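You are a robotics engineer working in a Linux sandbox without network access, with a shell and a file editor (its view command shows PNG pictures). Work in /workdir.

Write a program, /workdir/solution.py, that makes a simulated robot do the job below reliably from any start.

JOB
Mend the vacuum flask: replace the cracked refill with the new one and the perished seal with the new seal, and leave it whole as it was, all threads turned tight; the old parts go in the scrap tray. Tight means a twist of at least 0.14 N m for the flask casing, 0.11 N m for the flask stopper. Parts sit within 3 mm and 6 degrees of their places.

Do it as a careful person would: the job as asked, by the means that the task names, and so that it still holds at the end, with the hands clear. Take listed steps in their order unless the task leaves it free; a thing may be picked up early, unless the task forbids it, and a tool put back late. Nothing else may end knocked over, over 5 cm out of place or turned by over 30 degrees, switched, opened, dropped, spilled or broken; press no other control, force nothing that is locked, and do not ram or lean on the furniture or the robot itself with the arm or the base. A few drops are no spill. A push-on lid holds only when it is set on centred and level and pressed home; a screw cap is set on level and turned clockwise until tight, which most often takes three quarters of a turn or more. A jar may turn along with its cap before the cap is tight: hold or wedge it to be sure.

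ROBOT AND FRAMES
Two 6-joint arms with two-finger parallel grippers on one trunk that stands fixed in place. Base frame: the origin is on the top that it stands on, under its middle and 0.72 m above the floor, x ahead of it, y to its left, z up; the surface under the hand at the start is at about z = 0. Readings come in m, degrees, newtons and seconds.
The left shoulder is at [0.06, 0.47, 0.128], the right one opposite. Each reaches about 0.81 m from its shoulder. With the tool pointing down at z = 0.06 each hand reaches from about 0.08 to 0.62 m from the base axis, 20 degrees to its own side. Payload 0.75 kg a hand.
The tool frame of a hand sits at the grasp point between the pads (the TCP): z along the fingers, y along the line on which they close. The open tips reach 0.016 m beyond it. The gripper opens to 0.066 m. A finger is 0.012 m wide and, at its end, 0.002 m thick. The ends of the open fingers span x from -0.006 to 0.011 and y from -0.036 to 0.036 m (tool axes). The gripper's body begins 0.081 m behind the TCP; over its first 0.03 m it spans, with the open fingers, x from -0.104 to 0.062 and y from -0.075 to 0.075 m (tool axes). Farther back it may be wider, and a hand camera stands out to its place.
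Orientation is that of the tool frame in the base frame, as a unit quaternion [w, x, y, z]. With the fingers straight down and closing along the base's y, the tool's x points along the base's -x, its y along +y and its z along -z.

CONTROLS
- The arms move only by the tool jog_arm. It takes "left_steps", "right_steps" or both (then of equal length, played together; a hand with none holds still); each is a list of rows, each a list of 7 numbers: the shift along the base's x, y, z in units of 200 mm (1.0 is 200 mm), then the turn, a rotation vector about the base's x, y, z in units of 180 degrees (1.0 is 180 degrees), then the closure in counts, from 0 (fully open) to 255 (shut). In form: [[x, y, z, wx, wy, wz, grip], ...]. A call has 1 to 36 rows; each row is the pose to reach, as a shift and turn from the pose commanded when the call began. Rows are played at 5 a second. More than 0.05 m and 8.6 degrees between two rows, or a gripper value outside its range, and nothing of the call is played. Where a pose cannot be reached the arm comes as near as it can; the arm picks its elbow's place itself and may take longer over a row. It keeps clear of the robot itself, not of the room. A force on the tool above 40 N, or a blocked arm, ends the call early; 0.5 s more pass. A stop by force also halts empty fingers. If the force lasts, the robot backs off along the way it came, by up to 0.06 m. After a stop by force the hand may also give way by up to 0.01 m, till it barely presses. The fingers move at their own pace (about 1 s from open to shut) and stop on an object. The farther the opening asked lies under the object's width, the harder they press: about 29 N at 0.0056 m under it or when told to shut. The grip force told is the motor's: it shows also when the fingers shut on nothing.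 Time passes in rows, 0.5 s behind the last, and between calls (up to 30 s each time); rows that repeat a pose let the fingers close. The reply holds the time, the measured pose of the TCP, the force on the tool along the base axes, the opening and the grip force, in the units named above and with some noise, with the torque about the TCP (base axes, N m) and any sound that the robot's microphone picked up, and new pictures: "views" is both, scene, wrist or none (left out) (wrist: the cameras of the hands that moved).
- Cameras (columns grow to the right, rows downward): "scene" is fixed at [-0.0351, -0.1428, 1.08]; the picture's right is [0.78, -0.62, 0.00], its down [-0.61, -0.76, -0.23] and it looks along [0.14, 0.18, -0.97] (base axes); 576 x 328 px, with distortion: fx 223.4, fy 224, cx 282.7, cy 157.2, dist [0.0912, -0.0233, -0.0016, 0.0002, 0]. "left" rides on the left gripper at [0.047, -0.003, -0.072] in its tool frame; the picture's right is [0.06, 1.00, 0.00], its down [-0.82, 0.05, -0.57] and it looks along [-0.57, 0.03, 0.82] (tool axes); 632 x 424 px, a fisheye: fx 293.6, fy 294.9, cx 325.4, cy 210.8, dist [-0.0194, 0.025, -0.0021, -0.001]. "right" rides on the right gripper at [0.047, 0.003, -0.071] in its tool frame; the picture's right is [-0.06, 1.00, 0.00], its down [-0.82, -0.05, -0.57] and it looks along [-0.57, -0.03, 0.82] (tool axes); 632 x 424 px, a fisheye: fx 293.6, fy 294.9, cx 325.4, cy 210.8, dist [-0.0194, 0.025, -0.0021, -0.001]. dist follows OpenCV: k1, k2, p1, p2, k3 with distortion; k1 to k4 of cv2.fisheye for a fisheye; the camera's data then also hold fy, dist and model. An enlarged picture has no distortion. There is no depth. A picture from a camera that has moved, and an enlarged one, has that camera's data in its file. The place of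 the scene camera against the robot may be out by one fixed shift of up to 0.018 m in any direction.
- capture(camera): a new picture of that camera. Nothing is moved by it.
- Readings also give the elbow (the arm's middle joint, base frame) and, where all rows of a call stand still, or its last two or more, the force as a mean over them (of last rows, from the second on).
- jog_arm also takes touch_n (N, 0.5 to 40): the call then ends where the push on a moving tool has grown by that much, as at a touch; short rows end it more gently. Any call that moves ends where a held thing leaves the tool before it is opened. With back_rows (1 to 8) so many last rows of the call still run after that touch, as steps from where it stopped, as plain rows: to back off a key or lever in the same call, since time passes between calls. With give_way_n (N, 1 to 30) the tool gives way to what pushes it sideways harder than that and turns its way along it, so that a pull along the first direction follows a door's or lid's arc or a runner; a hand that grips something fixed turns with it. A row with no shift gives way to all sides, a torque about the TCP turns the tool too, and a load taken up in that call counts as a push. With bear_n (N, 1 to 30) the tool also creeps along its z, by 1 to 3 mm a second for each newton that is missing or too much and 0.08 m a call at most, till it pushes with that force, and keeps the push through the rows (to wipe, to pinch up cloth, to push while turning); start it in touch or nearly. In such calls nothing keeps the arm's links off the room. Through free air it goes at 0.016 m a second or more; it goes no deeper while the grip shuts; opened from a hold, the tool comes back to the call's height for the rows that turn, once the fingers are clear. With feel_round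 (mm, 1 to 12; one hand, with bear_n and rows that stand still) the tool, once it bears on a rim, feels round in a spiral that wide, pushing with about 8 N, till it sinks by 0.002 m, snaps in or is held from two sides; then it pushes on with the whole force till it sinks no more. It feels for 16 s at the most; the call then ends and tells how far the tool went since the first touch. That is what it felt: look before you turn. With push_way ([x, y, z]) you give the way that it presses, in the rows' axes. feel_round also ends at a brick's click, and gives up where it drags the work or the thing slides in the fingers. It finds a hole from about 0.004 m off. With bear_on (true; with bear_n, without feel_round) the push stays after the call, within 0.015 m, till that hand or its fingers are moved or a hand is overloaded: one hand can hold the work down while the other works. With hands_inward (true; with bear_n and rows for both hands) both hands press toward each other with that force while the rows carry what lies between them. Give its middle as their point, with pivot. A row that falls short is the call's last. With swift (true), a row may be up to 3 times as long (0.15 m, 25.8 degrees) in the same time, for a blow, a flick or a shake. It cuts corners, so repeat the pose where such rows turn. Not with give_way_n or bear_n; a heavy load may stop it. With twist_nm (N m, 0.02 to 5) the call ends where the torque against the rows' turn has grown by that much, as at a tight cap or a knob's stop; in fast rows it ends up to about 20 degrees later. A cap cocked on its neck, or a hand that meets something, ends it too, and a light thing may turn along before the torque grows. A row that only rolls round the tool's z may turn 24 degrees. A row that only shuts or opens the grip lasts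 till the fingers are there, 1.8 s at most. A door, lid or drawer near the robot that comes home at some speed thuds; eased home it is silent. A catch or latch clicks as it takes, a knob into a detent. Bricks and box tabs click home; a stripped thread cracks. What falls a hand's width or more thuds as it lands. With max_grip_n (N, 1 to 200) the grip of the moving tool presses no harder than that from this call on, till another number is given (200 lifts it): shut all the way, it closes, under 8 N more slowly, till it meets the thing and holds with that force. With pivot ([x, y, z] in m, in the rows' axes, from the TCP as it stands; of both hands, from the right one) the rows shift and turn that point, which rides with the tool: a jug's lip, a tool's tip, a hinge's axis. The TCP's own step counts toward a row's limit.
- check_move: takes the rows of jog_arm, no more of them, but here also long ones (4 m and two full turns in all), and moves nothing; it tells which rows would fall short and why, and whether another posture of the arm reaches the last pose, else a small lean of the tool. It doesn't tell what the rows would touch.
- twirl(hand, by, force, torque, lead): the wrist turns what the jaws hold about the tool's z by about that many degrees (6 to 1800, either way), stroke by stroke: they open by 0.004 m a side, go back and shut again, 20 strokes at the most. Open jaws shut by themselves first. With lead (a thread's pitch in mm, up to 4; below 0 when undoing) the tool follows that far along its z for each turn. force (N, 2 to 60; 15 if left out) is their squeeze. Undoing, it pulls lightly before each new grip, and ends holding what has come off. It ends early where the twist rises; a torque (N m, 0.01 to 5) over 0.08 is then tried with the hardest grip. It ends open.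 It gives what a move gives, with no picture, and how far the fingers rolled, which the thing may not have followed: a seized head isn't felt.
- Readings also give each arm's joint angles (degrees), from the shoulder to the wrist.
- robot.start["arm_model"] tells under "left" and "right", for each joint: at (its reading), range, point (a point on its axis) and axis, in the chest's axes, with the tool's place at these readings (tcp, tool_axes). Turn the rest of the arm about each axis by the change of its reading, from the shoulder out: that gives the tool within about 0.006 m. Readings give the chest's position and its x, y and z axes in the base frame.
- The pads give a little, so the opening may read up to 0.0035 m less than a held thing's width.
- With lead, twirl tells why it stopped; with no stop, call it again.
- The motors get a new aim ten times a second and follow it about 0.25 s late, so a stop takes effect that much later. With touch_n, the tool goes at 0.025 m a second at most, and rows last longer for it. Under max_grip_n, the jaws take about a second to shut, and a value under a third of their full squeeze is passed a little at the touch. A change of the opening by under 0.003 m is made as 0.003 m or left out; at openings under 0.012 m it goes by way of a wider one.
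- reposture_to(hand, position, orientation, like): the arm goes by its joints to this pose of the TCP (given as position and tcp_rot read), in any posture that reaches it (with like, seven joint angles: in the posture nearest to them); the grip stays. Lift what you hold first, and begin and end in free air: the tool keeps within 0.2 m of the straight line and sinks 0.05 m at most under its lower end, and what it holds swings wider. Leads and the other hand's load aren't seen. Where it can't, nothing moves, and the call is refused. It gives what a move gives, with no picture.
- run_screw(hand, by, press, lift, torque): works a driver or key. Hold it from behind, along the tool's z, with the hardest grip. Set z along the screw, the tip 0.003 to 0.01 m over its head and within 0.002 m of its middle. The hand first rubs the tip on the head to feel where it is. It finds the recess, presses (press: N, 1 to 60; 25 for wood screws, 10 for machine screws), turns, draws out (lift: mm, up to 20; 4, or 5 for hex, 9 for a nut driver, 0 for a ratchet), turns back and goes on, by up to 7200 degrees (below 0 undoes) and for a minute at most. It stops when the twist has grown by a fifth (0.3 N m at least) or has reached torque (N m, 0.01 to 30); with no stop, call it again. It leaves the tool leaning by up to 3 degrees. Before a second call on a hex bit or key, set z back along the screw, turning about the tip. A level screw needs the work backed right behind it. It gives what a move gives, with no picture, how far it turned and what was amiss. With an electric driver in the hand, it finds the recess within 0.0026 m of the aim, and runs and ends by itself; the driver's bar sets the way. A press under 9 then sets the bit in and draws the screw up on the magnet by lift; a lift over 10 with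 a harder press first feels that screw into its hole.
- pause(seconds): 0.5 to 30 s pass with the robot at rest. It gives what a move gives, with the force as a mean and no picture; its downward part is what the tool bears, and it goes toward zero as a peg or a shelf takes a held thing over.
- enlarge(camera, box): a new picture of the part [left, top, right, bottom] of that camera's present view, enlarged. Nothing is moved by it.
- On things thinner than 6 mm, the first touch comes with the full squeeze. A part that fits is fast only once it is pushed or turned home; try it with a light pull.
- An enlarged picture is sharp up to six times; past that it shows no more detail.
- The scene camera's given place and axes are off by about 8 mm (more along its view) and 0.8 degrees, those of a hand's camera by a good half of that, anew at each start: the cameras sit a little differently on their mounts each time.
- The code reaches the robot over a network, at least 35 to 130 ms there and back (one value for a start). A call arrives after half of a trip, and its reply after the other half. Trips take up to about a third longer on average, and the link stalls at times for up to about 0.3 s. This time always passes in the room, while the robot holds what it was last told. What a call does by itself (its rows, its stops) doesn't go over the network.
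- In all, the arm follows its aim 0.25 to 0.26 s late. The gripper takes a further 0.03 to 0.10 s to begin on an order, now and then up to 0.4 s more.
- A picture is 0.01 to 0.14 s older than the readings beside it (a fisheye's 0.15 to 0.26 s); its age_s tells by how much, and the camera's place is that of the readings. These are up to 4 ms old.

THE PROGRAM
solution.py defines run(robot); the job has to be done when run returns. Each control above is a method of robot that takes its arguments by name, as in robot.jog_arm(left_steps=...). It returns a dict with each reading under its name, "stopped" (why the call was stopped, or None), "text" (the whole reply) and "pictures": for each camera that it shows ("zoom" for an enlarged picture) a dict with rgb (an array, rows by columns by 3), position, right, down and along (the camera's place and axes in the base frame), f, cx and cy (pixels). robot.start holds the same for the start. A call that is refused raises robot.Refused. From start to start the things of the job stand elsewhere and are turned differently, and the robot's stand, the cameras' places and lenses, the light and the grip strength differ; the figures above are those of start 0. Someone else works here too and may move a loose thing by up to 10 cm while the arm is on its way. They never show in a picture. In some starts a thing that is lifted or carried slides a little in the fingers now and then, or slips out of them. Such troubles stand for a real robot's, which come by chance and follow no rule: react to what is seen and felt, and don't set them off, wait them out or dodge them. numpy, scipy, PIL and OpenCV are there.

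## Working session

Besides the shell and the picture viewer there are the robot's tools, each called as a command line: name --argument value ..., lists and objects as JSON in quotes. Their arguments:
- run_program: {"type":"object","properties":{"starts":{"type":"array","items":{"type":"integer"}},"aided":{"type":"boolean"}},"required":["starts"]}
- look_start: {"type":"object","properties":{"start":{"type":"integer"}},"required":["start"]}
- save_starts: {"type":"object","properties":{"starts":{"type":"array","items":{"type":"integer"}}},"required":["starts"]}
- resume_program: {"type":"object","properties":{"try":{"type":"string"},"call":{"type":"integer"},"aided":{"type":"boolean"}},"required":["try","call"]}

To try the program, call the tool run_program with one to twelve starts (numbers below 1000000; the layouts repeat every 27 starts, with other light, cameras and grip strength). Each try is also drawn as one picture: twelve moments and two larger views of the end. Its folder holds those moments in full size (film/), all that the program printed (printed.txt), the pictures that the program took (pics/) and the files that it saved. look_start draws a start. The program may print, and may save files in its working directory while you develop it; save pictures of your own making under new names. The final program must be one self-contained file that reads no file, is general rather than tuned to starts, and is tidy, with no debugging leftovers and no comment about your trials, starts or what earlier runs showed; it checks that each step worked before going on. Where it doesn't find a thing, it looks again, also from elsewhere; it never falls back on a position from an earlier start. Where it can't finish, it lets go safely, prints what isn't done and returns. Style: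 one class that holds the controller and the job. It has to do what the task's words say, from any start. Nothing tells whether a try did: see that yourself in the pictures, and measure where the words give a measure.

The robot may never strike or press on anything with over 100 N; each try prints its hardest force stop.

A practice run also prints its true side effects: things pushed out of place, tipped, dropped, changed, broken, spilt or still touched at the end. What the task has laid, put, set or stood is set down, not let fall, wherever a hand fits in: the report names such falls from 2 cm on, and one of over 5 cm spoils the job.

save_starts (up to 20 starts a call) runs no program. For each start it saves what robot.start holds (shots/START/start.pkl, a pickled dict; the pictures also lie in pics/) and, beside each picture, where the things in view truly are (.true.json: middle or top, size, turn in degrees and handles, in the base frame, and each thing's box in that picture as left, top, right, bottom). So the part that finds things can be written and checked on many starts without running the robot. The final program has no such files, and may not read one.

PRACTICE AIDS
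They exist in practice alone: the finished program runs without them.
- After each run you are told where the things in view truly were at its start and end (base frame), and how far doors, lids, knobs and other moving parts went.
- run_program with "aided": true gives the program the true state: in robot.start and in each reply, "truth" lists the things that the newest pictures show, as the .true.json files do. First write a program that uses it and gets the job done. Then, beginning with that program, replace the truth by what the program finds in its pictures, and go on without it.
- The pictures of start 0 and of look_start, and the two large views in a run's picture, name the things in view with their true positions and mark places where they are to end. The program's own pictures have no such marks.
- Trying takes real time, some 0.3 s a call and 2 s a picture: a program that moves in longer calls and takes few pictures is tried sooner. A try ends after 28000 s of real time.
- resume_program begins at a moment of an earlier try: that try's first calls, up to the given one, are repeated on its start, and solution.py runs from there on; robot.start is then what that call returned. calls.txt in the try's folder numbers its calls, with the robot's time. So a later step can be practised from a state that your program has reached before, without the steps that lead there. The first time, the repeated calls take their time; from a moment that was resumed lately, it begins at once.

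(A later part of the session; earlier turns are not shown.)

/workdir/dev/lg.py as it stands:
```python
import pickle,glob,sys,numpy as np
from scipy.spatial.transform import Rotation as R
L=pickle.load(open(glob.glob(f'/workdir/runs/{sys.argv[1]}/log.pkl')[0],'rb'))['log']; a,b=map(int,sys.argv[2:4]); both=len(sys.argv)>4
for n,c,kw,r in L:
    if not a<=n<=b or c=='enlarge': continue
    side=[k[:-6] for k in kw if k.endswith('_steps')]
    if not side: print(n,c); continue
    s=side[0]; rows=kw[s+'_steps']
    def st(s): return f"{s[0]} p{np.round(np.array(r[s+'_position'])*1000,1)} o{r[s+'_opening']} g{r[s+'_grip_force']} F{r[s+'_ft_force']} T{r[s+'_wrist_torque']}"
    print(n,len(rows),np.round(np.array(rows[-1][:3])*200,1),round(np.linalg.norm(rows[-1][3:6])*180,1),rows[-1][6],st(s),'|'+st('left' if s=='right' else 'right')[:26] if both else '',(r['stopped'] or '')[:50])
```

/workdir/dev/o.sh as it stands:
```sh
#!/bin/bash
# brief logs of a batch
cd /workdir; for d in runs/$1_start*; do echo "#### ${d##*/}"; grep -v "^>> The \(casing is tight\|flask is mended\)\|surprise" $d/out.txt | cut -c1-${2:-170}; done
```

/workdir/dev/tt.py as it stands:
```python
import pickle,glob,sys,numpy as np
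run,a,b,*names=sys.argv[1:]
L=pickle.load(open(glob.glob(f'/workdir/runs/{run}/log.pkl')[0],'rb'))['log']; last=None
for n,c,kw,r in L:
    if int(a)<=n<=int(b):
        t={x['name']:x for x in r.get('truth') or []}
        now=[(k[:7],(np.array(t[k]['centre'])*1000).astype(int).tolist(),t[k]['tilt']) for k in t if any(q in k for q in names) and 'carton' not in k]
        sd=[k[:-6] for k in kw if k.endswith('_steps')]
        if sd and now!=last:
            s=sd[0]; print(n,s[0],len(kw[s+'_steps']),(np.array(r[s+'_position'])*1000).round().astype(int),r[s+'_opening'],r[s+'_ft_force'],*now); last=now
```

run_program --starts '[432,433,434,435,436,437,438,439,440,441,442,443]' --aided true

```text
start 432: the program ran to its end; ended at 898 s after 682 calls; force stops 0; side effects: none; picture: runs/073_start432/film.png
truly, at the start (base frame, m): flask foot middle [0.109, -0.063, 0.018], turned -128.0 degrees; new refill middle [0.13, -0.18, 0.073], turned 154.0 degrees; new seal middle [-0.007, -0.247, 0.006], turned 104.0 degrees; flask casing middle [0.109, -0.063, 0.103], turned -128.0 degrees; flask cup middle [0.109, -0.063, 0.179], turned -128.0 degrees; scrap tray top [0.128, 0.215, 0.004], turned -118.0 degrees; mug middle [0.55, -0.37, 0.048], turned 110.0 degrees; leaflet middle [0.479, 0.143, 0.133], turned -79.0 degrees; scrap tray middle [0.128, 0.215, 0.015], turned -118.0 degrees
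truly, at the end (base frame, m): flask foot middle [0.105, -0.062, 0.018], turned -127.0 degrees; new refill middle [0.105, -0.062, 0.085], turned 100.0 degrees; flask casing middle [0.105, -0.062, 0.103], turned -113.0 degrees; flask cup middle [0.105, -0.062, 0.179], turned -113.0 degrees; cracked refill middle [0.122, 0.197, 0.028], turned 63.0 degrees; perished seal middle [0.146, 0.246, 0.01], turned 38.0 degrees; scrap tray top [0.128, 0.214, 0.004], turned -118.0 degrees; scrap tray middle [0.128, 0.214, 0.015], turned -118.0 degrees; leaflet middle [0.479, 0.143, 0.133], turned -79.0 degrees
The casing is tight at 0.51 N m.
The flask is mended.

start 433: the program ran to its end; ended at 940 s after 753 calls; force stops 0; side effects: none; picture: runs/073_start433/film.png
truly, at the start (base frame, m): flask foot middle [0.257, -0.37, 0.018], turned -112.0 degrees; new refill middle [0.07, -0.238, 0.073], turned -73.0 degrees; new seal middle [-0.005, -0.322, 0.006], turned 68.0 degrees; flask casing middle [0.257, -0.37, 0.103], turned -112.0 degrees; flask cup middle [0.257, -0.37, 0.179], turned -112.0 degrees; scrap tray top [0.102, 0.197, 0.004], turned -97.0 degrees; mug middle [0.55, -0.37, 0.048], turned 110.0 degrees; leaflet middle [0.351, 0.18, 0.133], turned -86.0 degrees; carton of flask cups middle [0.54, -0.6, 0.045], turned -85.0 degrees
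truly, at the end (base frame, m): flask foot middle [0.183, -0.13, 0.018], turned -70.0 degrees; new refill middle [0.183, -0.13, 0.085], turned -25.0 degrees; new seal middle [0.183, -0.13, 0.155], turned 104.0 degrees; flask casing middle [0.183, -0.13, 0.103], turned -60.0 degrees; flask cup middle [0.183, -0.13, 0.179], turned -60.0 degrees; cracked refill middle [0.105, 0.178, 0.028], turned -97.0 degrees; perished seal middle [0.112, 0.234, 0.01], turned 6.0 degrees; scrap tray top [0.102, 0.196, 0.004], turned -97.0 degrees; leaflet middle [0.351, 0.18, 0.133], turned -86.0 degrees; scrap tray middle [0.102, 0.196, 0.015], turned -97.0 degrees
Looking for the new seal.
The casing is tight at 0.51 N m.
The flask is mended.

start 434: the program ran to its end; ended at 1041 s after 843 calls; force stops 0; side effects: none; picture: runs/073_start434/film.png
truly, at the start (base frame, m): flask foot middle [0.086, 0.119, 0.018], turned 61.0 degrees; new refill middle [-0.003, 0.104, 0.073], turned 82.0 degrees; new seal middle [0.122, 0.237, 0.006], turned 69.0 degrees; flask casing middle [0.086, 0.119, 0.103], turned 61.0 degrees; flask cup middle [0.086, 0.119, 0.179], turned 61.0 degrees; scrap tray top [0.054, -0.236, 0.004], turned 77.0 degrees
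truly, at the end (base frame, m): flask foot middle [0.157, 0.116, 0.018], turned 104.0 degrees; new seal middle [0.157, 0.115, 0.155], turned 17.0 degrees; flask casing middle [0.157, 0.116, 0.103], turned 142.0 degrees; flask cup middle [0.157, 0.116, 0.179], turned 142.0 degrees; cracked refill middle [0.064, -0.213, 0.028], turned 74.0 degrees; perished seal middle [0.047, -0.27, 0.01], turned -101.0 degrees; scrap tray top [0.054, -0.235, 0.004], turned 77.0 degrees; scrap tray middle [0.054, -0.235, 0.015], turned 77.0 degrees
The casing is tight at 0.43 N m.
The flask is mended.

start 435: the program ran to its end; ended at 1079 s after 711 calls; force stops 0; side effects: none; picture: runs/073_start435/film.png
truly, at the start (base frame, m): flask foot middle [0.034, -0.152, 0.018], turned -109.0 degrees; new refill middle [-0.021, -0.317, 0.073], turned 58.0 degrees; new seal middle [0.13, -0.303, 0.006], turned 87.0 degrees; flask casing middle [0.034, -0.152, 0.103], turned -109.0 degrees; flask cup middle [0.034, -0.152, 0.179], turned -109.0 degrees; scrap tray top [0.072, 0.179, 0.004], turned -82.0 degrees; leaflet middle [0.381, 0.264, 0.133], turned -79.0 degrees; mug middle [0.55, -0.37, 0.048], turned 110.0 degrees
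truly, at the end (base frame, m): flask foot middle [0.21, -0.148, 0.018], turned -137.0 degrees; new refill middle [0.21, -0.149, 0.085], turned 74.0 degrees; new seal middle [0.21, -0.149, 0.155], turned 150.0 degrees; flask casing middle [0.352, -0.081, 0.031], turned -148.0 degrees; flask cup middle [0.312, -0.017, 0.031], turned -148.0 degrees; cracked refill middle [0.077, 0.195, 0.028], turned -79.0 degrees; perished seal middle [0.088, 0.147, 0.01], turned -152.0 degrees; scrap tray top [0.073, 0.177, 0.004], turned -82.0 degrees; leaflet middle [0.381, 0.264, 0.133], turned -79.0 degrees; scrap tray middle [0.073, 0.177, 0.015], turned -82.0 degrees
put_casing_on: stopped in row 9 (right hand): the held thing left the tool; the commanded pose is now the measured one
The casing has left the right hand.
Looking for the casing.
put_casing_on: the casing can't be found
Looking for the casing.
put_casing_on: the casing can't be found
Looking for the casing.
put_casing_on: the casing can't be found
Not done: put_casing_on, tighten_casing, finish

start 436: the program ran to its end; ended at 1051 s after 802 calls; force stops 0; side effects: none; picture: runs/073_start436/film.png
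truly, at the start (base frame, m): flask foot middle [0.182, -0.051, 0.018], turned -148.0 degrees; new refill middle [0.051, -0.205, 0.073], turned 9.0 degrees; new seal middle [0.023, -0.279, 0.006], turned -79.0 degrees; flask casing middle [0.182, -0.051, 0.103], turned -148.0 degrees; flask cup middle [0.182, -0.051, 0.179], turned -148.0 degrees; scrap tray top [0.089, 0.186, 0.004], turned -82.0 degrees; leaflet middle [0.339, 0.221, 0.133], turned -92.0 degrees; scrap tray middle [0.089, 0.186, 0.015], turned -82.0 degrees; mug middle [0.55, -0.27, 0.048], turned 110.0 degrees
truly, at the end (base frame, m): flask foot middle [0.227, -0.163, 0.018], turned -170.0 degrees; new refill middle [0.227, -0.162, 0.085], turned 34.0 degrees; flask casing middle [0.227, -0.163, 0.103], turned -150.0 degrees; flask cup middle [0.227, -0.163, 0.179], turned -150.0 degrees; cracked refill middle [0.099, 0.219, 0.028], turned 102.0 degrees; perished seal middle [0.108, 0.159, 0.01], turned -12.0 degrees; scrap tray top [0.09, 0.184, 0.004], turned -82.0 degrees; leaflet middle [0.339, 0.221, 0.133], turned -92.0 degrees; scrap tray middle [0.09, 0.184, 0.015], turned -82.0 degrees; carton of flask cups middle [0.54, -0.5, 0.045], turned -85.0 degrees
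The casing is tight at 0.64 N m.
The flask is mended.

start 437: the program ran to its end; ended at 827 s after 605 calls; force stops 0; side effects: vac seal is still touched; picture: runs/073_start437/film.png
truly, at the start (base frame, m): flask foot middle [0.074, -0.225, 0.018], turned -75.0 degrees; new refill middle [0.187, -0.148, 0.073], turned 171.0 degrees; new seal middle [0.048, -0.095, 0.006], turned 92.0 degrees; flask casing middle [0.074, -0.225, 0.103], turned -75.0 degrees; flask cup middle [0.074, -0.225, 0.179], turned -75.0 degrees; scrap tray top [0.072, 0.266, 0.004], turned -84.0 degrees; leaflet middle [0.331, 0.335, 0.133], turned -91.0 degrees; carton of flask cups middle [0.54, -0.5, 0.045], turned -85.0 degrees; mug middle [0.55, -0.27, 0.048], turned 110.0 degrees; scrap tray middle [0.072, 0.266, 0.015], turned -84.0 degrees
truly, at the end (base frame, m): flask foot middle [0.322, -0.118, 0.018], turned -110.0 degrees; new refill middle [0.322, -0.118, 0.085], turned -137.0 degrees; new seal middle [0.057, -0.035, 0.019], turned -79.0 degrees; flask casing middle [0.396, -0.205, 0.079], turned -165.0 degrees; flask cup middle [0.396, -0.205, 0.155], turned -165.0 degrees; cracked refill middle [0.071, 0.293, 0.028], turned -98.0 degrees; perished seal middle [0.084, 0.229, 0.01], turned -148.0 degrees; scrap tray top [0.072, 0.266, 0.004], turned -84.0 degrees; leaflet middle [0.331, 0.335, 0.133], turned -91.0 degrees; scrap tray middle [0.072, 0.266, 0.015], turned -84.0 degrees; carton of flask cups middle [0.54, -0.5, 0.045], turned -85.0 degrees
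fit_new_seal: stopped in row 36 (right hand): the held thing left the tool; the commanded pose is now the measured one
The new seal has left the right hand.
Looking for the new seal.
fit_new_seal: the right hand has no free way
fit_new_seal: the right hand has no free way
fit_new_seal: the right hand has no free way
Not done: fit_new_seal, put_casing_on, tighten_casing, finish

start 438: the program ran to its end; ended at 999 s after 773 calls; force stops 0; side effects: none; picture: runs/073_start438/film.png
truly, at the start (base frame, m): flask foot middle [0.261, -0.201, 0.018], turned -80.0 degrees; new refill middle [0.036, -0.119, 0.073], turned 7.0 degrees; new seal middle [0.146, -0.128, 0.006], turned 79.0 degrees; flask casing middle [0.261, -0.201, 0.103], turned -80.0 degrees; flask cup middle [0.261, -0.201, 0.179], turned -80.0 degrees; scrap tray top [0.052, 0.253, 0.004], turned -110.0 degrees; leaflet middle [0.371, 0.253, 0.133], turned -105.0 degrees; mug middle [0.5, -0.32, 0.048], turned 110.0 degrees; carton of flask cups middle [0.49, -0.55, 0.045], turned -85.0 degrees
truly, at the end (base frame, m): flask foot middle [0.261, -0.203, 0.018], turned -82.0 degrees; new refill middle [0.261, -0.203, 0.085], turned 53.0 degrees; new seal middle [0.261, -0.203, 0.155], turned -103.0 degrees; flask casing middle [0.261, -0.203, 0.103], turned 32.0 degrees; flask cup middle [0.261, -0.203, 0.179], turned 32.0 degrees; cracked refill middle [0.067, 0.27, 0.028], turned -105.0 degrees; perished seal middle [0.059, 0.223, 0.01], turned 31.0 degrees; scrap tray top [0.052, 0.252, 0.004], turned -110.0 degrees; leaflet middle [0.371, 0.253, 0.133], turned -105.0 degrees; scrap tray middle [0.052, 0.252, 0.015], turned -110.0 degrees; mug middle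 [0.5, -0.32, 0.048], turned 110.0 degrees; carton of flask cups middle [0.49, -0.55, 0.045], turned -85.0 degrees
The casing is tight at 0.39 N m.
The flask is mended.

start 439: the program ran to its end; ended at 937 s after 755 calls; force stops 0; side effects: none; picture: runs/073_start439/film.png
truly, at the start (base frame, m): flask foot middle [0.181, 0.065, 0.018], turned 70.0 degrees; new refill middle [0.197, 0.186, 0.073], turned 18.0 degrees; new seal middle [0.175, 0.351, 0.006], turned -57.0 degrees; flask casing middle [0.181, 0.065, 0.103], turned 70.0 degrees; flask cup middle [0.181, 0.065, 0.179], turned 70.0 degrees; scrap tray top [0.099, -0.17, 0.004], turned 96.0 degrees
truly, at the end (base frame, m): flask foot middle [0.183, 0.067, 0.018], turned 69.0 degrees; new refill middle [0.183, 0.067, 0.085], turned -10.0 degrees; new seal middle [0.183, 0.067, 0.155], turned -35.0 degrees; flask casing middle [0.183, 0.067, 0.103], turned 85.0 degrees; flask cup middle [0.183, 0.067, 0.179], turned 85.0 degrees; cracked refill middle [0.098, -0.199, 0.028], turned 99.0 degrees; perished seal middle [0.088, -0.15, 0.01], turned 63.0 degrees; scrap tray top [0.099, -0.17, 0.004], turned 96.0 degrees; scrap tray middle [0.099, -0.17, 0.015], turned 96.0 degrees
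The casing is tight at 0.54 N m.
The flask is mended.

start 440: the program ran to its end; ended at 973 s after 774 calls; force stops 0; side effects: none; picture: runs/073_start440/film.png
truly, at the start (base frame, m): flask foot middle [0.24, 0.039, 0.018], turned 51.0 degrees; new refill middle [0.152, 0.331, 0.073], turned -174.0 degrees; new seal middle [0.088, 0.202, 0.006], turned -25.0 degrees; flask casing middle [0.24, 0.039, 0.103], turned 51.0 degrees; flask cup middle [0.24, 0.039, 0.179], turned 51.0 degrees; scrap tray top [0.126, -0.156, 0.004], turned 88.0 degrees; scrap tray middle [0.126, -0.156, 0.015], turned 88.0 degrees
truly, at the end (base frame, m): flask foot middle [0.247, 0.133, 0.018], turned 57.0 degrees; new refill middle [0.247, 0.133, 0.085], turned 157.0 degrees; new seal middle [0.247, 0.133, 0.155], turned -63.0 degrees; flask casing middle [0.247, 0.133, 0.103], turned 105.0 degrees; flask cup middle [0.247, 0.133, 0.179], turned 105.0 degrees; cracked refill middle [0.119, -0.172, 0.028], turned -92.0 degrees; perished seal middle [0.119, -0.121, 0.01], turned 56.0 degrees; scrap tray top [0.126, -0.156, 0.004], turned 88.0 degrees; scrap tray middle [0.126, -0.156, 0.015], turned 88.0 degrees
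The casing is tight at 0.50 N m.
The flask is mended.

start 441: the program ran to its end; ended at 945 s after 741 calls; force stops 0; side effects: none; picture: runs/073_start441/film.png
truly, at the start (base frame, m): flask foot middle [0.138, -0.079, 0.018], turned -59.0 degrees; new refill middle [0.025, -0.116, 0.073], turned 119.0 degrees; new seal middle [0.237, -0.302, 0.006], turned -56.0 degrees; flask casing middle [0.138, -0.079, 0.103], turned -59.0 degrees; flask cup middle [0.138, -0.079, 0.179], turned -59.0 degrees; scrap tray top [0.11, 0.174, 0.004], turned -100.0 degrees; leaflet middle [0.362, 0.062, 0.133], turned -93.0 degrees; mug middle [0.55, -0.37, 0.048], turned 110.0 degrees
truly, at the end (base frame, m): flask foot middle [0.122, -0.277, 0.018], turned -65.0 degrees; new refill middle [0.121, -0.277, 0.085], turned 130.0 degrees; new seal middle [0.121, -0.277, 0.155], turned 64.0 degrees; flask casing middle [0.122, -0.277, 0.103], turned -21.0 degrees; flask cup middle [0.122, -0.277, 0.179], turned -21.0 degrees; cracked refill middle [0.109, 0.158, 0.028], turned 81.0 degrees; perished seal middle [0.114, 0.21, 0.01], turned 159.0 degrees; scrap tray top [0.11, 0.173, 0.004], turned -100.0 degrees; scrap tray middle [0.11, 0.173, 0.015], turned -100.0 degrees; mug middle [0.55, -0.37, 0.048], turned 110.0 degrees; leaflet middle [0.362, 0.062, 0.133], turned -93.0 degrees
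The casing is tight at 0.50 N m.
The flask is mended.

start 442: the program ran to its end; ended at 976 s after 795 calls; force stops 0; side effects: none; picture: runs/073_start442/film.png
truly, at the start (base frame, m): flask foot middle [0.103, -0.04, 0.018], turned -86.0 degrees; new refill middle [0.2, -0.203, 0.073], turned -79.0 degrees; new seal middle [0.11, -0.149, 0.006], turned -33.0 degrees; flask casing middle [0.103, -0.04, 0.103], turned -86.0 degrees; flask cup middle [0.103, -0.04, 0.179], turned -86.0 degrees; scrap tray top [0.082, 0.187, 0.004], turned 0.0 degrees; scrap tray middle [0.082, 0.187, 0.015], turned 0.0 degrees; leaflet middle [0.512, 0.258, 0.133], turned -86.0 degrees; mug middle [0.55, -0.17, 0.048], turned 110.0 degrees
truly, at the end (base frame, m): flask foot middle [0.276, -0.098, 0.018], turned -109.0 degrees; new refill middle [0.276, -0.099, 0.085], turned -20.0 degrees; new seal middle [0.276, -0.099, 0.155], turned -5.0 degrees; flask casing middle [0.276, -0.098, 0.103], turned -91.0 degrees; flask cup middle [0.276, -0.098, 0.179], turned -91.0 degrees; cracked refill middle [0.108, 0.186, 0.028], turned -177.0 degrees; perished seal middle [0.055, 0.186, 0.01], turned -144.0 degrees; scrap tray top [0.082, 0.186, 0.004], turned 0.0 degrees; leaflet middle [0.512, 0.258, 0.133], turned -86.0 degrees; scrap tray middle [0.082, 0.186, 0.015], turned 0.0 degrees; carton of flask cups middle [0.54, -0.4, 0.045], turned -85.0 degrees
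The casing is tight at 0.70 N m.
The flask is mended.

start 443: the program ran to its end; ended at 1107 s after 884 calls; force stops 0; side effects: none; picture: runs/073_start443/film.png
truly, at the start (base frame, m): flask foot middle [0.046, -0.279, 0.018], turned -87.0 degrees; new refill middle [0.039, -0.199, 0.073], turned 20.0 degrees; new seal middle [0.138, -0.166, 0.006], turned -5.0 degrees; flask casing middle [0.046, -0.279, 0.103], turned -87.0 degrees; flask cup middle [0.046, -0.279, 0.179], turned -87.0 degrees; scrap tray top [0.05, 0.226, 0.004], turned -67.0 degrees; leaflet middle [0.312, 0.273, 0.133], turned -86.0 degrees; carton of flask cups middle [0.49, -0.45, 0.045], turned -85.0 degrees; mug middle [0.5, -0.22, 0.048], turned 110.0 degrees
truly, at the end (base frame, m): flask foot middle [0.342, -0.153, 0.018], turned -138.0 degrees; new refill middle [0.342, -0.153, 0.085], turned 69.0 degrees; new seal middle [0.342, -0.153, 0.155], turned -27.0 degrees; flask casing middle [0.342, -0.153, 0.103], turned -132.0 degrees; flask cup middle [0.342, -0.153, 0.179], turned -132.0 degrees; cracked refill middle [0.052, 0.247, 0.028], turned -66.0 degrees; perished seal middle [0.07, 0.203, 0.01], turned -94.0 degrees; scrap tray top [0.05, 0.226, 0.004], turned -67.0 degrees; leaflet middle [0.312, 0.273, 0.133], turned -86.0 degrees; carton of flask cups middle [0.49, -0.45, 0.045], turned -85.0 degrees; scrap tray middle [0.05, 0.226, 0.015], turned -67.0 degrees; mug middle [0.5, -0.22, 0.048], turned 110.0 degrees
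The casing is tight at 0.73 N m.
The flask is mended.
```

```bash
cd /workdir; dev/o.sh 073 200 | grep -v "stage new refill\|travel ended off" | head -120
```

```text
#### 073_start432
| look_around 40, grip_flask 60, unscrew_casing 202, park_casing 231, pull_old_seal 298, scrap_old_refi 336, scrap_old_seal 384, fit_new_refill 458, fit_new_seal 515, put_casing_on 568, tighten_casing
#### 073_start433
   ~~ [494] new seal moved [0.0, -0.319, 0.006] [0.043, -0.295, 0.006] tilt 0
   [495] fit r NEW_SEAL 0.00 off [ 1.5  0.  -0. ] tilt [-0.1  0. ]
   [495] fit r NEW_SEAL 0.02 off [12.4 16.4  1.1] tilt [-0.5 -0.8]
>> Looking for the new seal.
| look_around 40, grip_flask 105, unscrew_casing 238, park_casing 269, pull_old_seal 327, scrap_old_refi 368, scrap_old_seal 422, fit_new_refill 492, fit_new_seal 564, put_casing_on 641, tighten_casin
#### 073_start434
   [713] load r sees CASING 0.77 0.73 off [-1.6  5.2 -4.8] tilt [ 0.9 -2.2] was [-0.1 -0. ]
| look_around 40, grip_flask 99, unscrew_casing 241, park_casing 270, pull_old_seal 344, scrap_old_refi 385, scrap_old_seal 475, fit_new_refill 547, fit_new_seal 618, put_casing_on 727, tighten_casing
#### 073_start435
   !! [574] jog_arm ['heard: thud', 'stopped in row 9 (right hand): the held thing left the tool; the commanded pose is now the measured one']
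>> put_casing_on: stopped in row 9 (right hand): the held thing left the tool; the commanded pose is now the measured one
   [574] at play < follow < travel < travel < bring < put_casing_on
>> The casing has left the right hand.
>> Looking for the casing.
   [586] fallen []
   [604] fallen []
   [616] fallen []
>> put_casing_on: the casing can't be found
   [616] at search < find < fetch < put_casing_on
>> Looking for the casing.
   [628] fallen []
   [646] fallen []
   [658] fallen []
>> put_casing_on: the casing can't be found
   [658] at search < find < fetch < put_casing_on
>> Looking for the casing.
   [670] fallen []
   [688] fallen []
   [700] fallen []
>> put_casing_on: the casing can't be found
   [700] at search < find < fetch < put_casing_on
   ~~ [707] flask casing moved [0.301, -0.094, 0.072] [0.337, -0.072, 0.042] tilt 84
   ~~ [708] flask casing moved [0.337, -0.072, 0.042] [0.352, -0.081, 0.031] tilt 90
>> Not done: put_casing_on, tighten_casing, finish
| look_around 40, grip_flask 102, unscrew_casing 231, park_casing 263, pull_old_seal 328, scrap_old_refi 368, scrap_old_seal 421, fit_new_refill 491, fit_new_seal 552, set_loads_down 707, give_up 711 
#### 073_start436
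   [66] slid? FLASK best 0.60 0.60 1.14 off [ 12.2  27.9 -23.7] swing 10
   [758] middle 0.57 off [-3.3  4.1] base z 24.6 tilt [ 0.7 -2.2] hand [ 1.2 -0.1  0.9]
| look_around 40, grip_flask 101, unscrew_casing 234, park_casing 265, pull_old_seal 338, scrap_old_refi 376, scrap_old_seal 464, fit_new_refill 538, fit_new_seal 611, put_casing_on 669, tighten_casin
#### 073_start437
   !! [559] jog_arm ['heard: thud', 'stopped in row 36 (right hand): the held thing left the tool; the commanded pose is now the measured one']
>> fit_new_seal: stopped in row 36 (right hand): the held thing left the tool; the commanded pose is now the measured one
   [559] at play < follow < travel < travel < bring < lower_on_neck < fit_new_seal
>> The new seal has left the right hand.
>> Looking for the new seal.
   [589] route right gap -7 to [65.9  2.3 42. ]
>> fit_new_seal: the right hand has no free way
   [589] at travel < travel < find < fetch < fit_new_seal
   [592] route right gap -7 to [65.9  2.3 42. ]
>> fit_new_seal: the right hand has no free way
   [592] at travel < travel < find < fetch < fit_new_seal
   [595] route right gap -7 to [65.9  2.3 42. ]
>> fit_new_seal: the right hand has no free way
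   [595] at travel < travel < find < fetch < fit_new_seal
>> Not done: fit_new_seal, put_casing_on, tighten_casing, finish
| look_around 40, grip_flask 110, unscrew_casing 256, park_casing 288, pull_old_seal 358, scrap_old_refi 397, scrap_old_seal 459, fit_new_refill 533, set_loads_down 602, give_up 605 | calls 605 t 827.
#### 073_start438
   !! [772] jog_arm ['left hand out of reach, approached as far as the arm can: row 27 (row 27: joint 5 at its end (1 is at the shou']
| look_around 40, grip_flask 102, unscrew_casing 241, park_casing 272, pull_old_seal 335, scrap_old_refi 375, scrap_old_seal 474, fit_new_refill 545, fit_new_seal 605, put_casing_on 653, tighten_casin
#### 073_start439
   [452] fit l REFILL 0.63 off [ 2.3  2.7 -0.7] tilt [ 0.3 -0.5]
   [456] fit l REFILL 0.62 off [ 0.3 -0.1 -0.9] tilt [ 0.4 -0.2]
| look_around 40, grip_flask 69, unscrew_casing 204, park_casing 237, pull_old_seal 302, scrap_old_refi 340, scrap_old_seal 431, fit_new_refill 505, fit_new_seal 566, put_casing_on 635, tighten_casing
#### 073_start440
   !! [345] REFUSED reposture_to it found no way there; nothing moved
   !! [346] REFUSED reposture_to it found no way there; nothing moved
   !! [347] REFUSED reposture_to it found no way there; nothing moved
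   !! [348] REFUSED reposture_to it found no way there; nothing moved
   !! [349] REFUSED reposture_to it found no way there; nothing moved
   !! [350] REFUSED reposture_to it found no way there; nothing moved
| look_around 40, grip_flask 103, unscrew_casing 231, park_casing 264, pull_old_seal 337, scrap_old_refi 386, scrap_old_seal 442, fit_new_refill 512, fit_new_seal 575, put_casing_on 637, tighten_casin
#### 073_start441
   !! [330] REFUSED reposture_to it found no way there; nothing moved
   !! [331] REFUSED reposture_to it found no way there; nothing moved
   !! [332] REFUSED reposture_to it found no way there; nothing moved
   !! [333] REFUSED reposture_to it found no way there; nothing moved
   !! [334] REFUSED reposture_to it found no way there; nothing moved
   !! [335] REFUSED reposture_to it found no way there; nothing moved
| look_around 40, grip_flask 112, unscrew_casing 232, park_casing 264, pull_old_seal 322, scrap_old_refi 370, scrap_old_seal 462, fit_new_refill 531, fit_new_seal 589, put_casing_on 643, tighten_casin
#### 073_start442
| look_around 40, grip_flask 100, unscrew_casing 245, park_casing 275, pull_old_seal 342, scrap_old_refi 383, scrap_old_seal 430, fit_new_refill 504, fit_new_seal 560, put_casing_on 663, tighten_casin
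#### 073_start443
   !! [365] REFUSED reposture_to it found no way there; nothing moved
   !! [366] REFUSED reposture_to it found no way there; nothing moved
   !! [367] REFUSED reposture_to it found no way there; nothing moved
   !! [368] REFUSED reposture_to it found no way there; nothing moved
   !! [369] REFUSED reposture_to it found no way there; nothing moved
   !! [370] REFUSED reposture_to it found no way there; nothing moved
   !! [372] REFUSED reposture_to it found no way there; nothing moved
   !! [373] REFUSED reposture_to it found no way there; nothing moved
   !! [374] REFUSED reposture_to it found no way there; nothing moved
   !! [375] REFUSED reposture_to it found no way there; nothing moved
   !! [376] REFUSED reposture_to it found no way there; nothing moved
   !! [377] REFUSED reposture_to it found no way there; nothing moved
   !! [379] REFUSED reposture_to it found no way there; nothing moved
   !! [380] REFUSED reposture_to it found no way there; nothing moved
   !! [381] REFUSED reposture_to it found no way there; nothing moved
   !! [382] REFUSED reposture_to it found no way there; nothing moved
   !! [383] REFUSED reposture_to it found no way there; nothing moved
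   !! [384] REFUSED reposture_to it found no way there; nothing moved
   !! [386] REFUSED reposture_to it found no way there; nothing moved
   !! [387] REFUSED reposture_to it found no way there; nothing moved
   !! [388] REFUSED reposture_to it found no way there; nothing moved
   !! [389] REFUSED reposture_to it found no way there; nothing moved
   !! [390] REFUSED reposture_to it found no way there; nothing moved
   !! [391] REFUSED reposture_to it found no way there; nothing moved
[470] CLINGS l p=[ 85.6 202.6  42.6] z=[ 0.  -0.4] F=[0.0, -1.2, 0.1] T=[0.0, 0.01, 0.0] o=0.0097 gf=18.1
| look_around 40, grip_flask 97, unscrew_casing 240, park_casing 272, pull_old_seal 357, scrap_old_refi 426, scrap_old_seal 496, fit_new_refill 573, fit_new_seal 654, put_casing_on 708, tighten_casing
```

View /workdir/runs/073_start435/film.png

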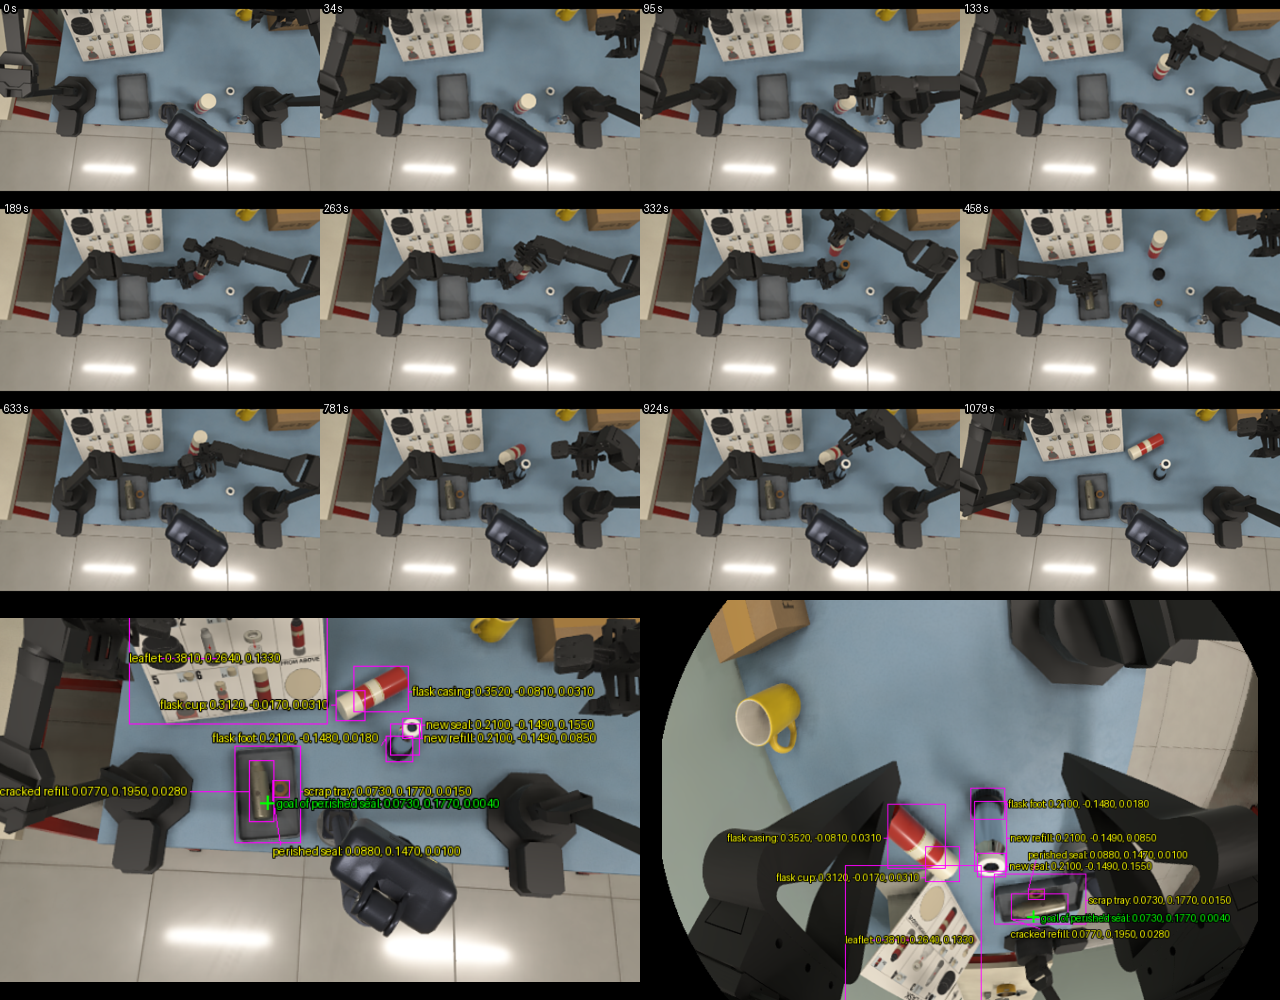

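```bash
cd /workdir; python3 dev/lg.py 073_start437 548 562 | cut -c1-150; python3 dev/tt.py 073_start437 556 605 "new seal" | cut -c1-120 | head -20;  python3 dev/lg.py 073_start435 566 578 | cut -c1-150; python3 dev/tt.py 073_start435 570 580 "flask casing" | cut -c1-120; ls runs/073_start437 | grep snap; grep "fit_new_seal: stopped" -A40 runs/073_start437/more.txt | grep "peak\|fit \|T new seal"
```

```text
548 5 [ -0.1  -3.5 -14.6] 0.8 170 r p[ 65.6 -93.6  42. ] o0.0224 g0.1 F[0.6, -0.5, 2.3] T[-0.13, -0.01, -0.02]  
549 4 [ -0.3  -1.2 -10.6] 0.5 170 r p[ 66.1 -94.6  31.6] o0.0224 g0.0 F[-1.0, 0.7, 1.7] T[-0.13, 0.0, 0.0]  
550 3 [-1.6 -0.1 -7.5] 0.8 170 r p[ 64.8 -95.4  22.9] o0.0224 g0.2 F[0.2, -1.2, 1.3] T[0.02, 0.04, 0.01]  
551 1 [1.5 2.1 6.3] 1.3 170 r p[ 64.7 -93.9  22.9] o0.0224 g0.1 F[0.6, 4.5, -1.0] T[-0.09, 0.0, 0.04]  
552 1 [ 1.5 -1.4  1.3] 0.5 170 r p[ 65.9 -95.2  22.6] o0.0224 g0.0 F[0.2, 4.5, -1.8] T[-0.02, 0.04, -0.02]  
553 1 [-1.4  2.5  2.9] 0.7 170 r p[ 66.3 -96.5  23.1] o0.0224 g0.1 F[0.3, 2.7, -2.8] T[-0.09, -0.03, 0.02]  
554 1 [-1.   3.5  1.4] 0.9 170 r p[ 63.9 -94.3  25. ] o0.0224 g0.1 F[-0.4, 1.5, -2.5] T[-0.13, -0.05, 0.03]  
555 1 [ 2.3 -2.9 -5.8] 1.5 170 r p[ 66.8 -94.2  25. ] o0.0224 g0.0 F[0.0, -2.4, -0.4] T[0.06, 0.04, -0.05]  
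556 1 [-2.4 -0.4 -0.8] 0.8 170 r p[ 65.2 -93.8  26.4] o0.0224 g0.1 F[-1.1, -3.1, 0.5] T[0.06, -0.04, -0.02]  
557 2 [0. 0. 0.] 0.0 255 r p[ 64.4 -93.6  26.4] o0.0096 g14.1 F[-0.1, -2.2, 3.4] T[-0.11, -0.02, -0.01]  
558 3 [-0.   0.8 25.1] 0.8 255 r p[ 64.5 -95.8  41.9] o0.0096 g14.6 F[-0.3, 0.4, -2.9] T[0.1, -0.02, 0.01]  
559 36 [211.5 -21.1 207.2] 170.0 255 r p[ 274.1 -111.2  257.3] o0.0 g0.0 F[-1.6, -2.0, -1.5] T[0.09, -0.02, 0.04]  stopped in row 36 (right hand): the
560 pause
561 2 [0. 0. 0.] 0.0 170 r p[ 274.  -111.2  257.4] o0.022 g0.0 F[0.1, -1.5, 0.4] T[-0.03, -0.08, 0.0]  
562 2 [0. 0. 0.] 0.0 0 r p[ 274.  -111.1  257.4] o0.066 g0.0 F[-1.4, -1.1, 0.6] T[0.0, -0.04, -0.01]  
556 r 1 [ 65 -94  26] 0.0224 [-1.1, -3.1, 0.5] ('new sea', [48, -95, 6], 0)
557 r 2 [ 64 -94  26] 0.0096 [-0.1, -2.2, 3.4] ('new sea', [47, -93, 6], 0)
558 r 3 [ 64 -96  42] 0.0096 [-0.3, 0.4, -2.9] ('new sea', [47, -95, 22], 1)
559 r 36 [ 274 -111  257] 0.0 [-1.6, -2.0, -1.5] ('new sea', [65, -24, 20], 90)
561 r 2 [ 274 -111  257] 0.022 [0.1, -1.5, 0.4] ('new sea', [61, -29, 21], 106)
562 r 2 [ 274 -111  257] 0.066 [-1.4, -1.1, 0.6] ('new sea', [59, -31, 20], 113)
563 r 6 [ 236 -190  337] 0.066 [3.7, 4.3, 1.9] ('new sea', [58, -32, 20], 117)
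569 r 18 [ 333 -196  338] 0.066 [-4.3, -3.3, -3.3] ('new sea', [58, -32, 20], 119)
572 r 8 [ 140 -124  334] 0.066 [1.4, 4.6, 2.2] ('new sea', [58, -33, 20], 120)
578 r 10 [  52 -247  338] 0.066 [0.7, 2.5, 2.9] ('new sea', [58, -33, 20], 121)
581 r 12 [ 136 -282  337] 0.066 [0.2, 3.2, 3.1] ('new sea', [58, -33, 20], 122)
587 r 14 [ 218 -403  341] 0.066 [2.6, 1.9, 1.8] ('new sea', [58, -33, 20], 123)
591 r 2 [ 218 -404  340] 0.066 [1.6, 1.8, 1.4] ('new sea', [57, -34, 20], 124)
594 r 2 [ 217 -404  340] 0.066 [1.1, 1.0, 1.1] ('new sea', [57, -34, 20], 125)
595 r 2 [ 217 -404  340] 0.066 [1.1, 1.6, 1.3] ('new sea', [57, -34, 19], 126)
597 r 2 [ 217 -404  340] 0.066 [0.3, 0.4, 1.1] ('new sea', [57, -34, 19], 127)
600 l 3 [305 -92  29] 0.066 [2.7, -5.5, -2.7] ('new sea', [57, -35, 19], 127)
566 3 [  0.8   1.2 -14.7] 0.4 0 r p[ 334.  -120.5  126.9] o0.066 g0.0 F[1.2, 0.9, 1.8] T[-0.13, 0.05, -0.01]  
567 1 [-0.2 -1.7 -1.1] 0.8 0 r p[ 332.9 -122.6  124. ] o0.066 g0.1 F[-1.4, -2.5, 0.5] T[0.11, -0.01, -0.01]  
568 1 [1.4 3.1 7.9] 1.9 0 r p[ 334.5 -120.4  123.8] o0.066 g0.0 F[2.6, 3.9, 0.2] T[-0.05, -0.01, 0.03]  
569 1 [-1.3 -1.   2.3] 0.6 0 r p[ 334.3 -120.4  123.8] o0.066 g0.0 F[3.7, 4.0, -1.1] T[0.02, -0.05, 0.0]  
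570 1 [-0.4 -0.2  2.2] 0.3 0 r p[ 332.7 -121.8  124.2] o0.066 g0.1 F[1.2, 1.2, -2.8] T[0.07, -0.11, 0.02]  
571 1 [1.8 1.7 1.3] 0.9 0 r p[ 333.1 -120.4  125.6] o0.066 g0.0 F[1.2, 0.9, -1.8] T[-0.1, 0.02, -0.02]  
572 2 [0. 0. 0.] 0.0 255 r p[ 333.3 -119.9  126.1] o0.0611 g33.2 F[1.5, 1.1, -0.5] T[-0.13, 0.04, -0.01]  
573 3 [-0.5 -0.9 20. ] 0.4 255 r p[ 332.8 -120.5  141.2] o0.0611 g32.7 F[0.9, 1.0, -3.9] T[0.04, -0.09, 0.01]  
574 18 [-116.5  -31.3  170.2] 82.8 255 r p[ 340.9 -165.7  294.3] o0.0 g25.5 F[3.7, 3.0, 3.0] T[-0.07, 0.08, 0.0]  stopped in row 9 (right hand): the h
575 pause
576 2 [0. 0. 0.] 0.0 170 r p[ 340.3 -166.4  295.4] o0.022 g0.0 F[-0.5, -0.2, 0.2] T[-0.07, 0.13, -0.01]  
577 2 [0. 0. 0.] 0.0 0 r p[ 340.2 -166.5  295.5] o0.0657 g0.2 F[0.3, 0.1, 0.5] T[-0.09, 0.08, -0.03]  
578 6 [-66.7 -74.2  39.4] 40.1 0 r p[ 276.2 -239.   334.9] o0.0657 g0.0 F[3.2, 4.2, 4.5] T[-0.03, 0.02, 0.04]  
570 r 1 [ 333 -122  124] 0.066 [1.2, 1.2, -2.8] ('flask c', [327, -118, 79], 0)
572 r 2 [ 333 -120  126] 0.0611 [1.5, 1.1, -0.5] ('flask c', [327, -117, 79], 0)
573 r 3 [ 333 -120  141] 0.0611 [0.9, 1.0, -3.9] ('flask c', [326, -118, 94], 0)
574 r 18 [ 341 -166  294] 0.0 [3.7, 3.0, 3.0] ('flask c', [294, -107, 75], 49)
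snap335.jpg
snap388.jpg
snap391.jpg
snap394.jpg
snap397.jpg
snap450.jpg
snap453.jpg
snap456.jpg
snap459.jpg
snap531.jpg
snap565.jpg
snap568.jpg
snap571.jpg
snap574.jpg
snap577.jpg
snap580.jpg
snap583.jpg
snap586.jpg
snap589.jpg
   T new seal [0.065, -0.024, 0.02] yaw -41.0 tilt 90 [-0.009, 0.049]
```

View /workdir/runs/073_start437/film.png

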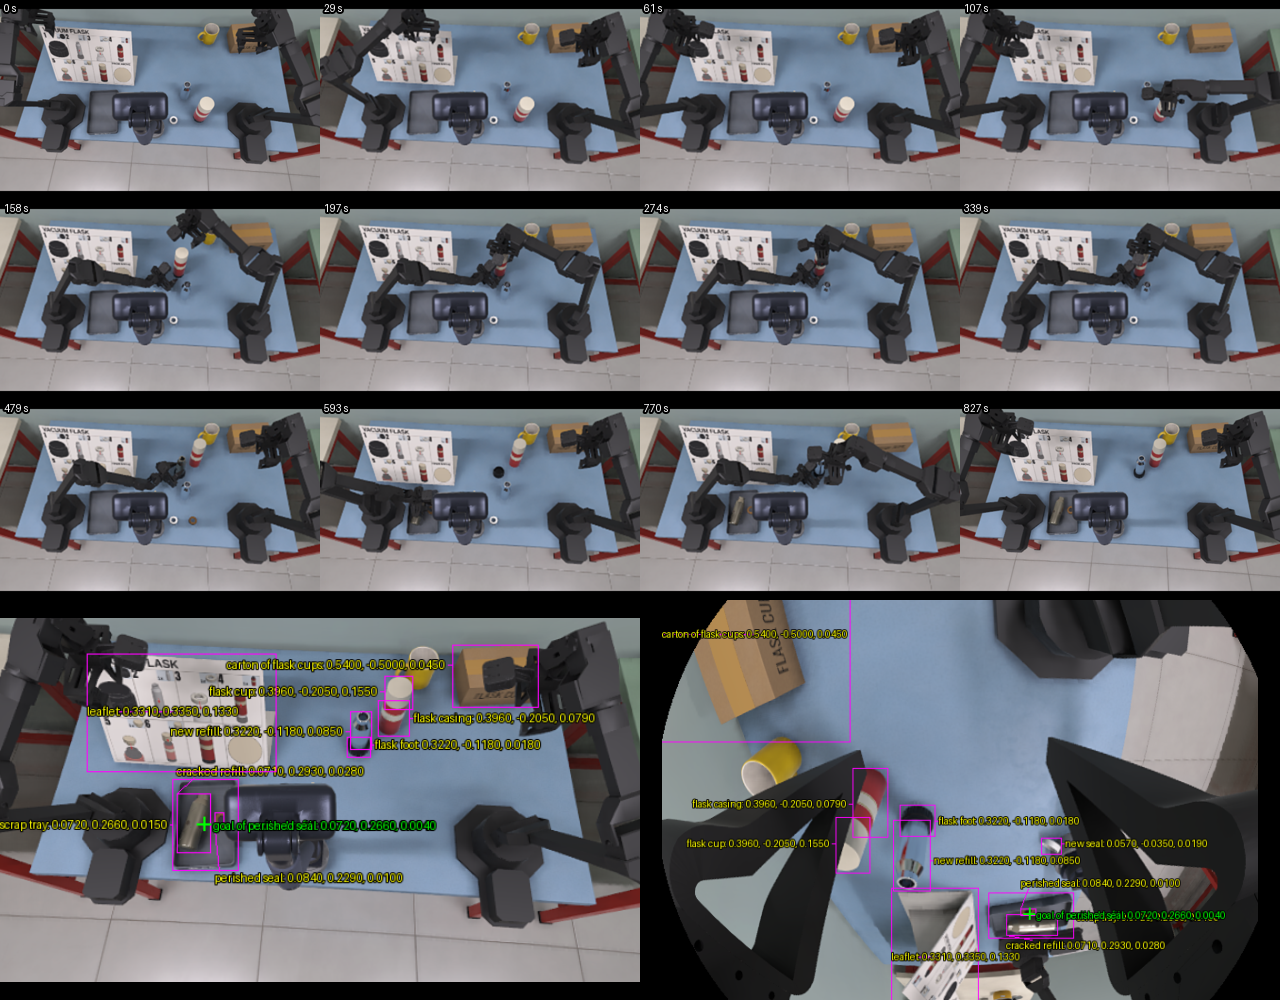

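```bash
cd /workdir; for d in runs/0[4-7]*_start*; do if [ -f $d/out.txt ] && grep -q "look_around [0-9]" $d/out.txt && ! grep -q FAULT $d/out.txt; then echo "$d $(grep -c 'has left the' $d/out.txt) $(grep 'has left the' $d/out.txt | tr '\n' ' ' | cut -c1-120) | slid: $(grep -c 'slid?' $d/out.txt) | $(grep -h 'mended\|Not done' $d/out.txt | cut -c1-50)"; fi; done > /tmp/all.txt; wc -l /tmp/all.txt; grep -v " 0  | slid: 0" /tmp/all.txt
```

```text
77 /tmp/all.txt
runs/044_start11 1 >> The casing has left the right hand.  | slid: 0 | 
runs/046_start14 1 >> The new seal has left the left hand.  | slid: 0 | 
runs/058_start13 0  | slid: 5 | 
runs/058_start14 1 >> The perished seal has left the right hand.  | slid: 0 | >> Not done: scrap_old_seal
runs/063_start22 0  | slid: 1 | >> The flask is mended.
runs/063_start405 0  | slid: 1 | >> The flask is mended.
runs/073_start435 1 >> The casing has left the right hand.  | slid: 0 | >> Not done: put_casing_on, tighten_casing, finish
runs/073_start436 0  | slid: 1 | >> The flask is mended.
runs/073_start437 1 >> The new seal has left the right hand.  | slid: 0 | >> Not done: fit_new_seal, put_casing_on, tighten_
```

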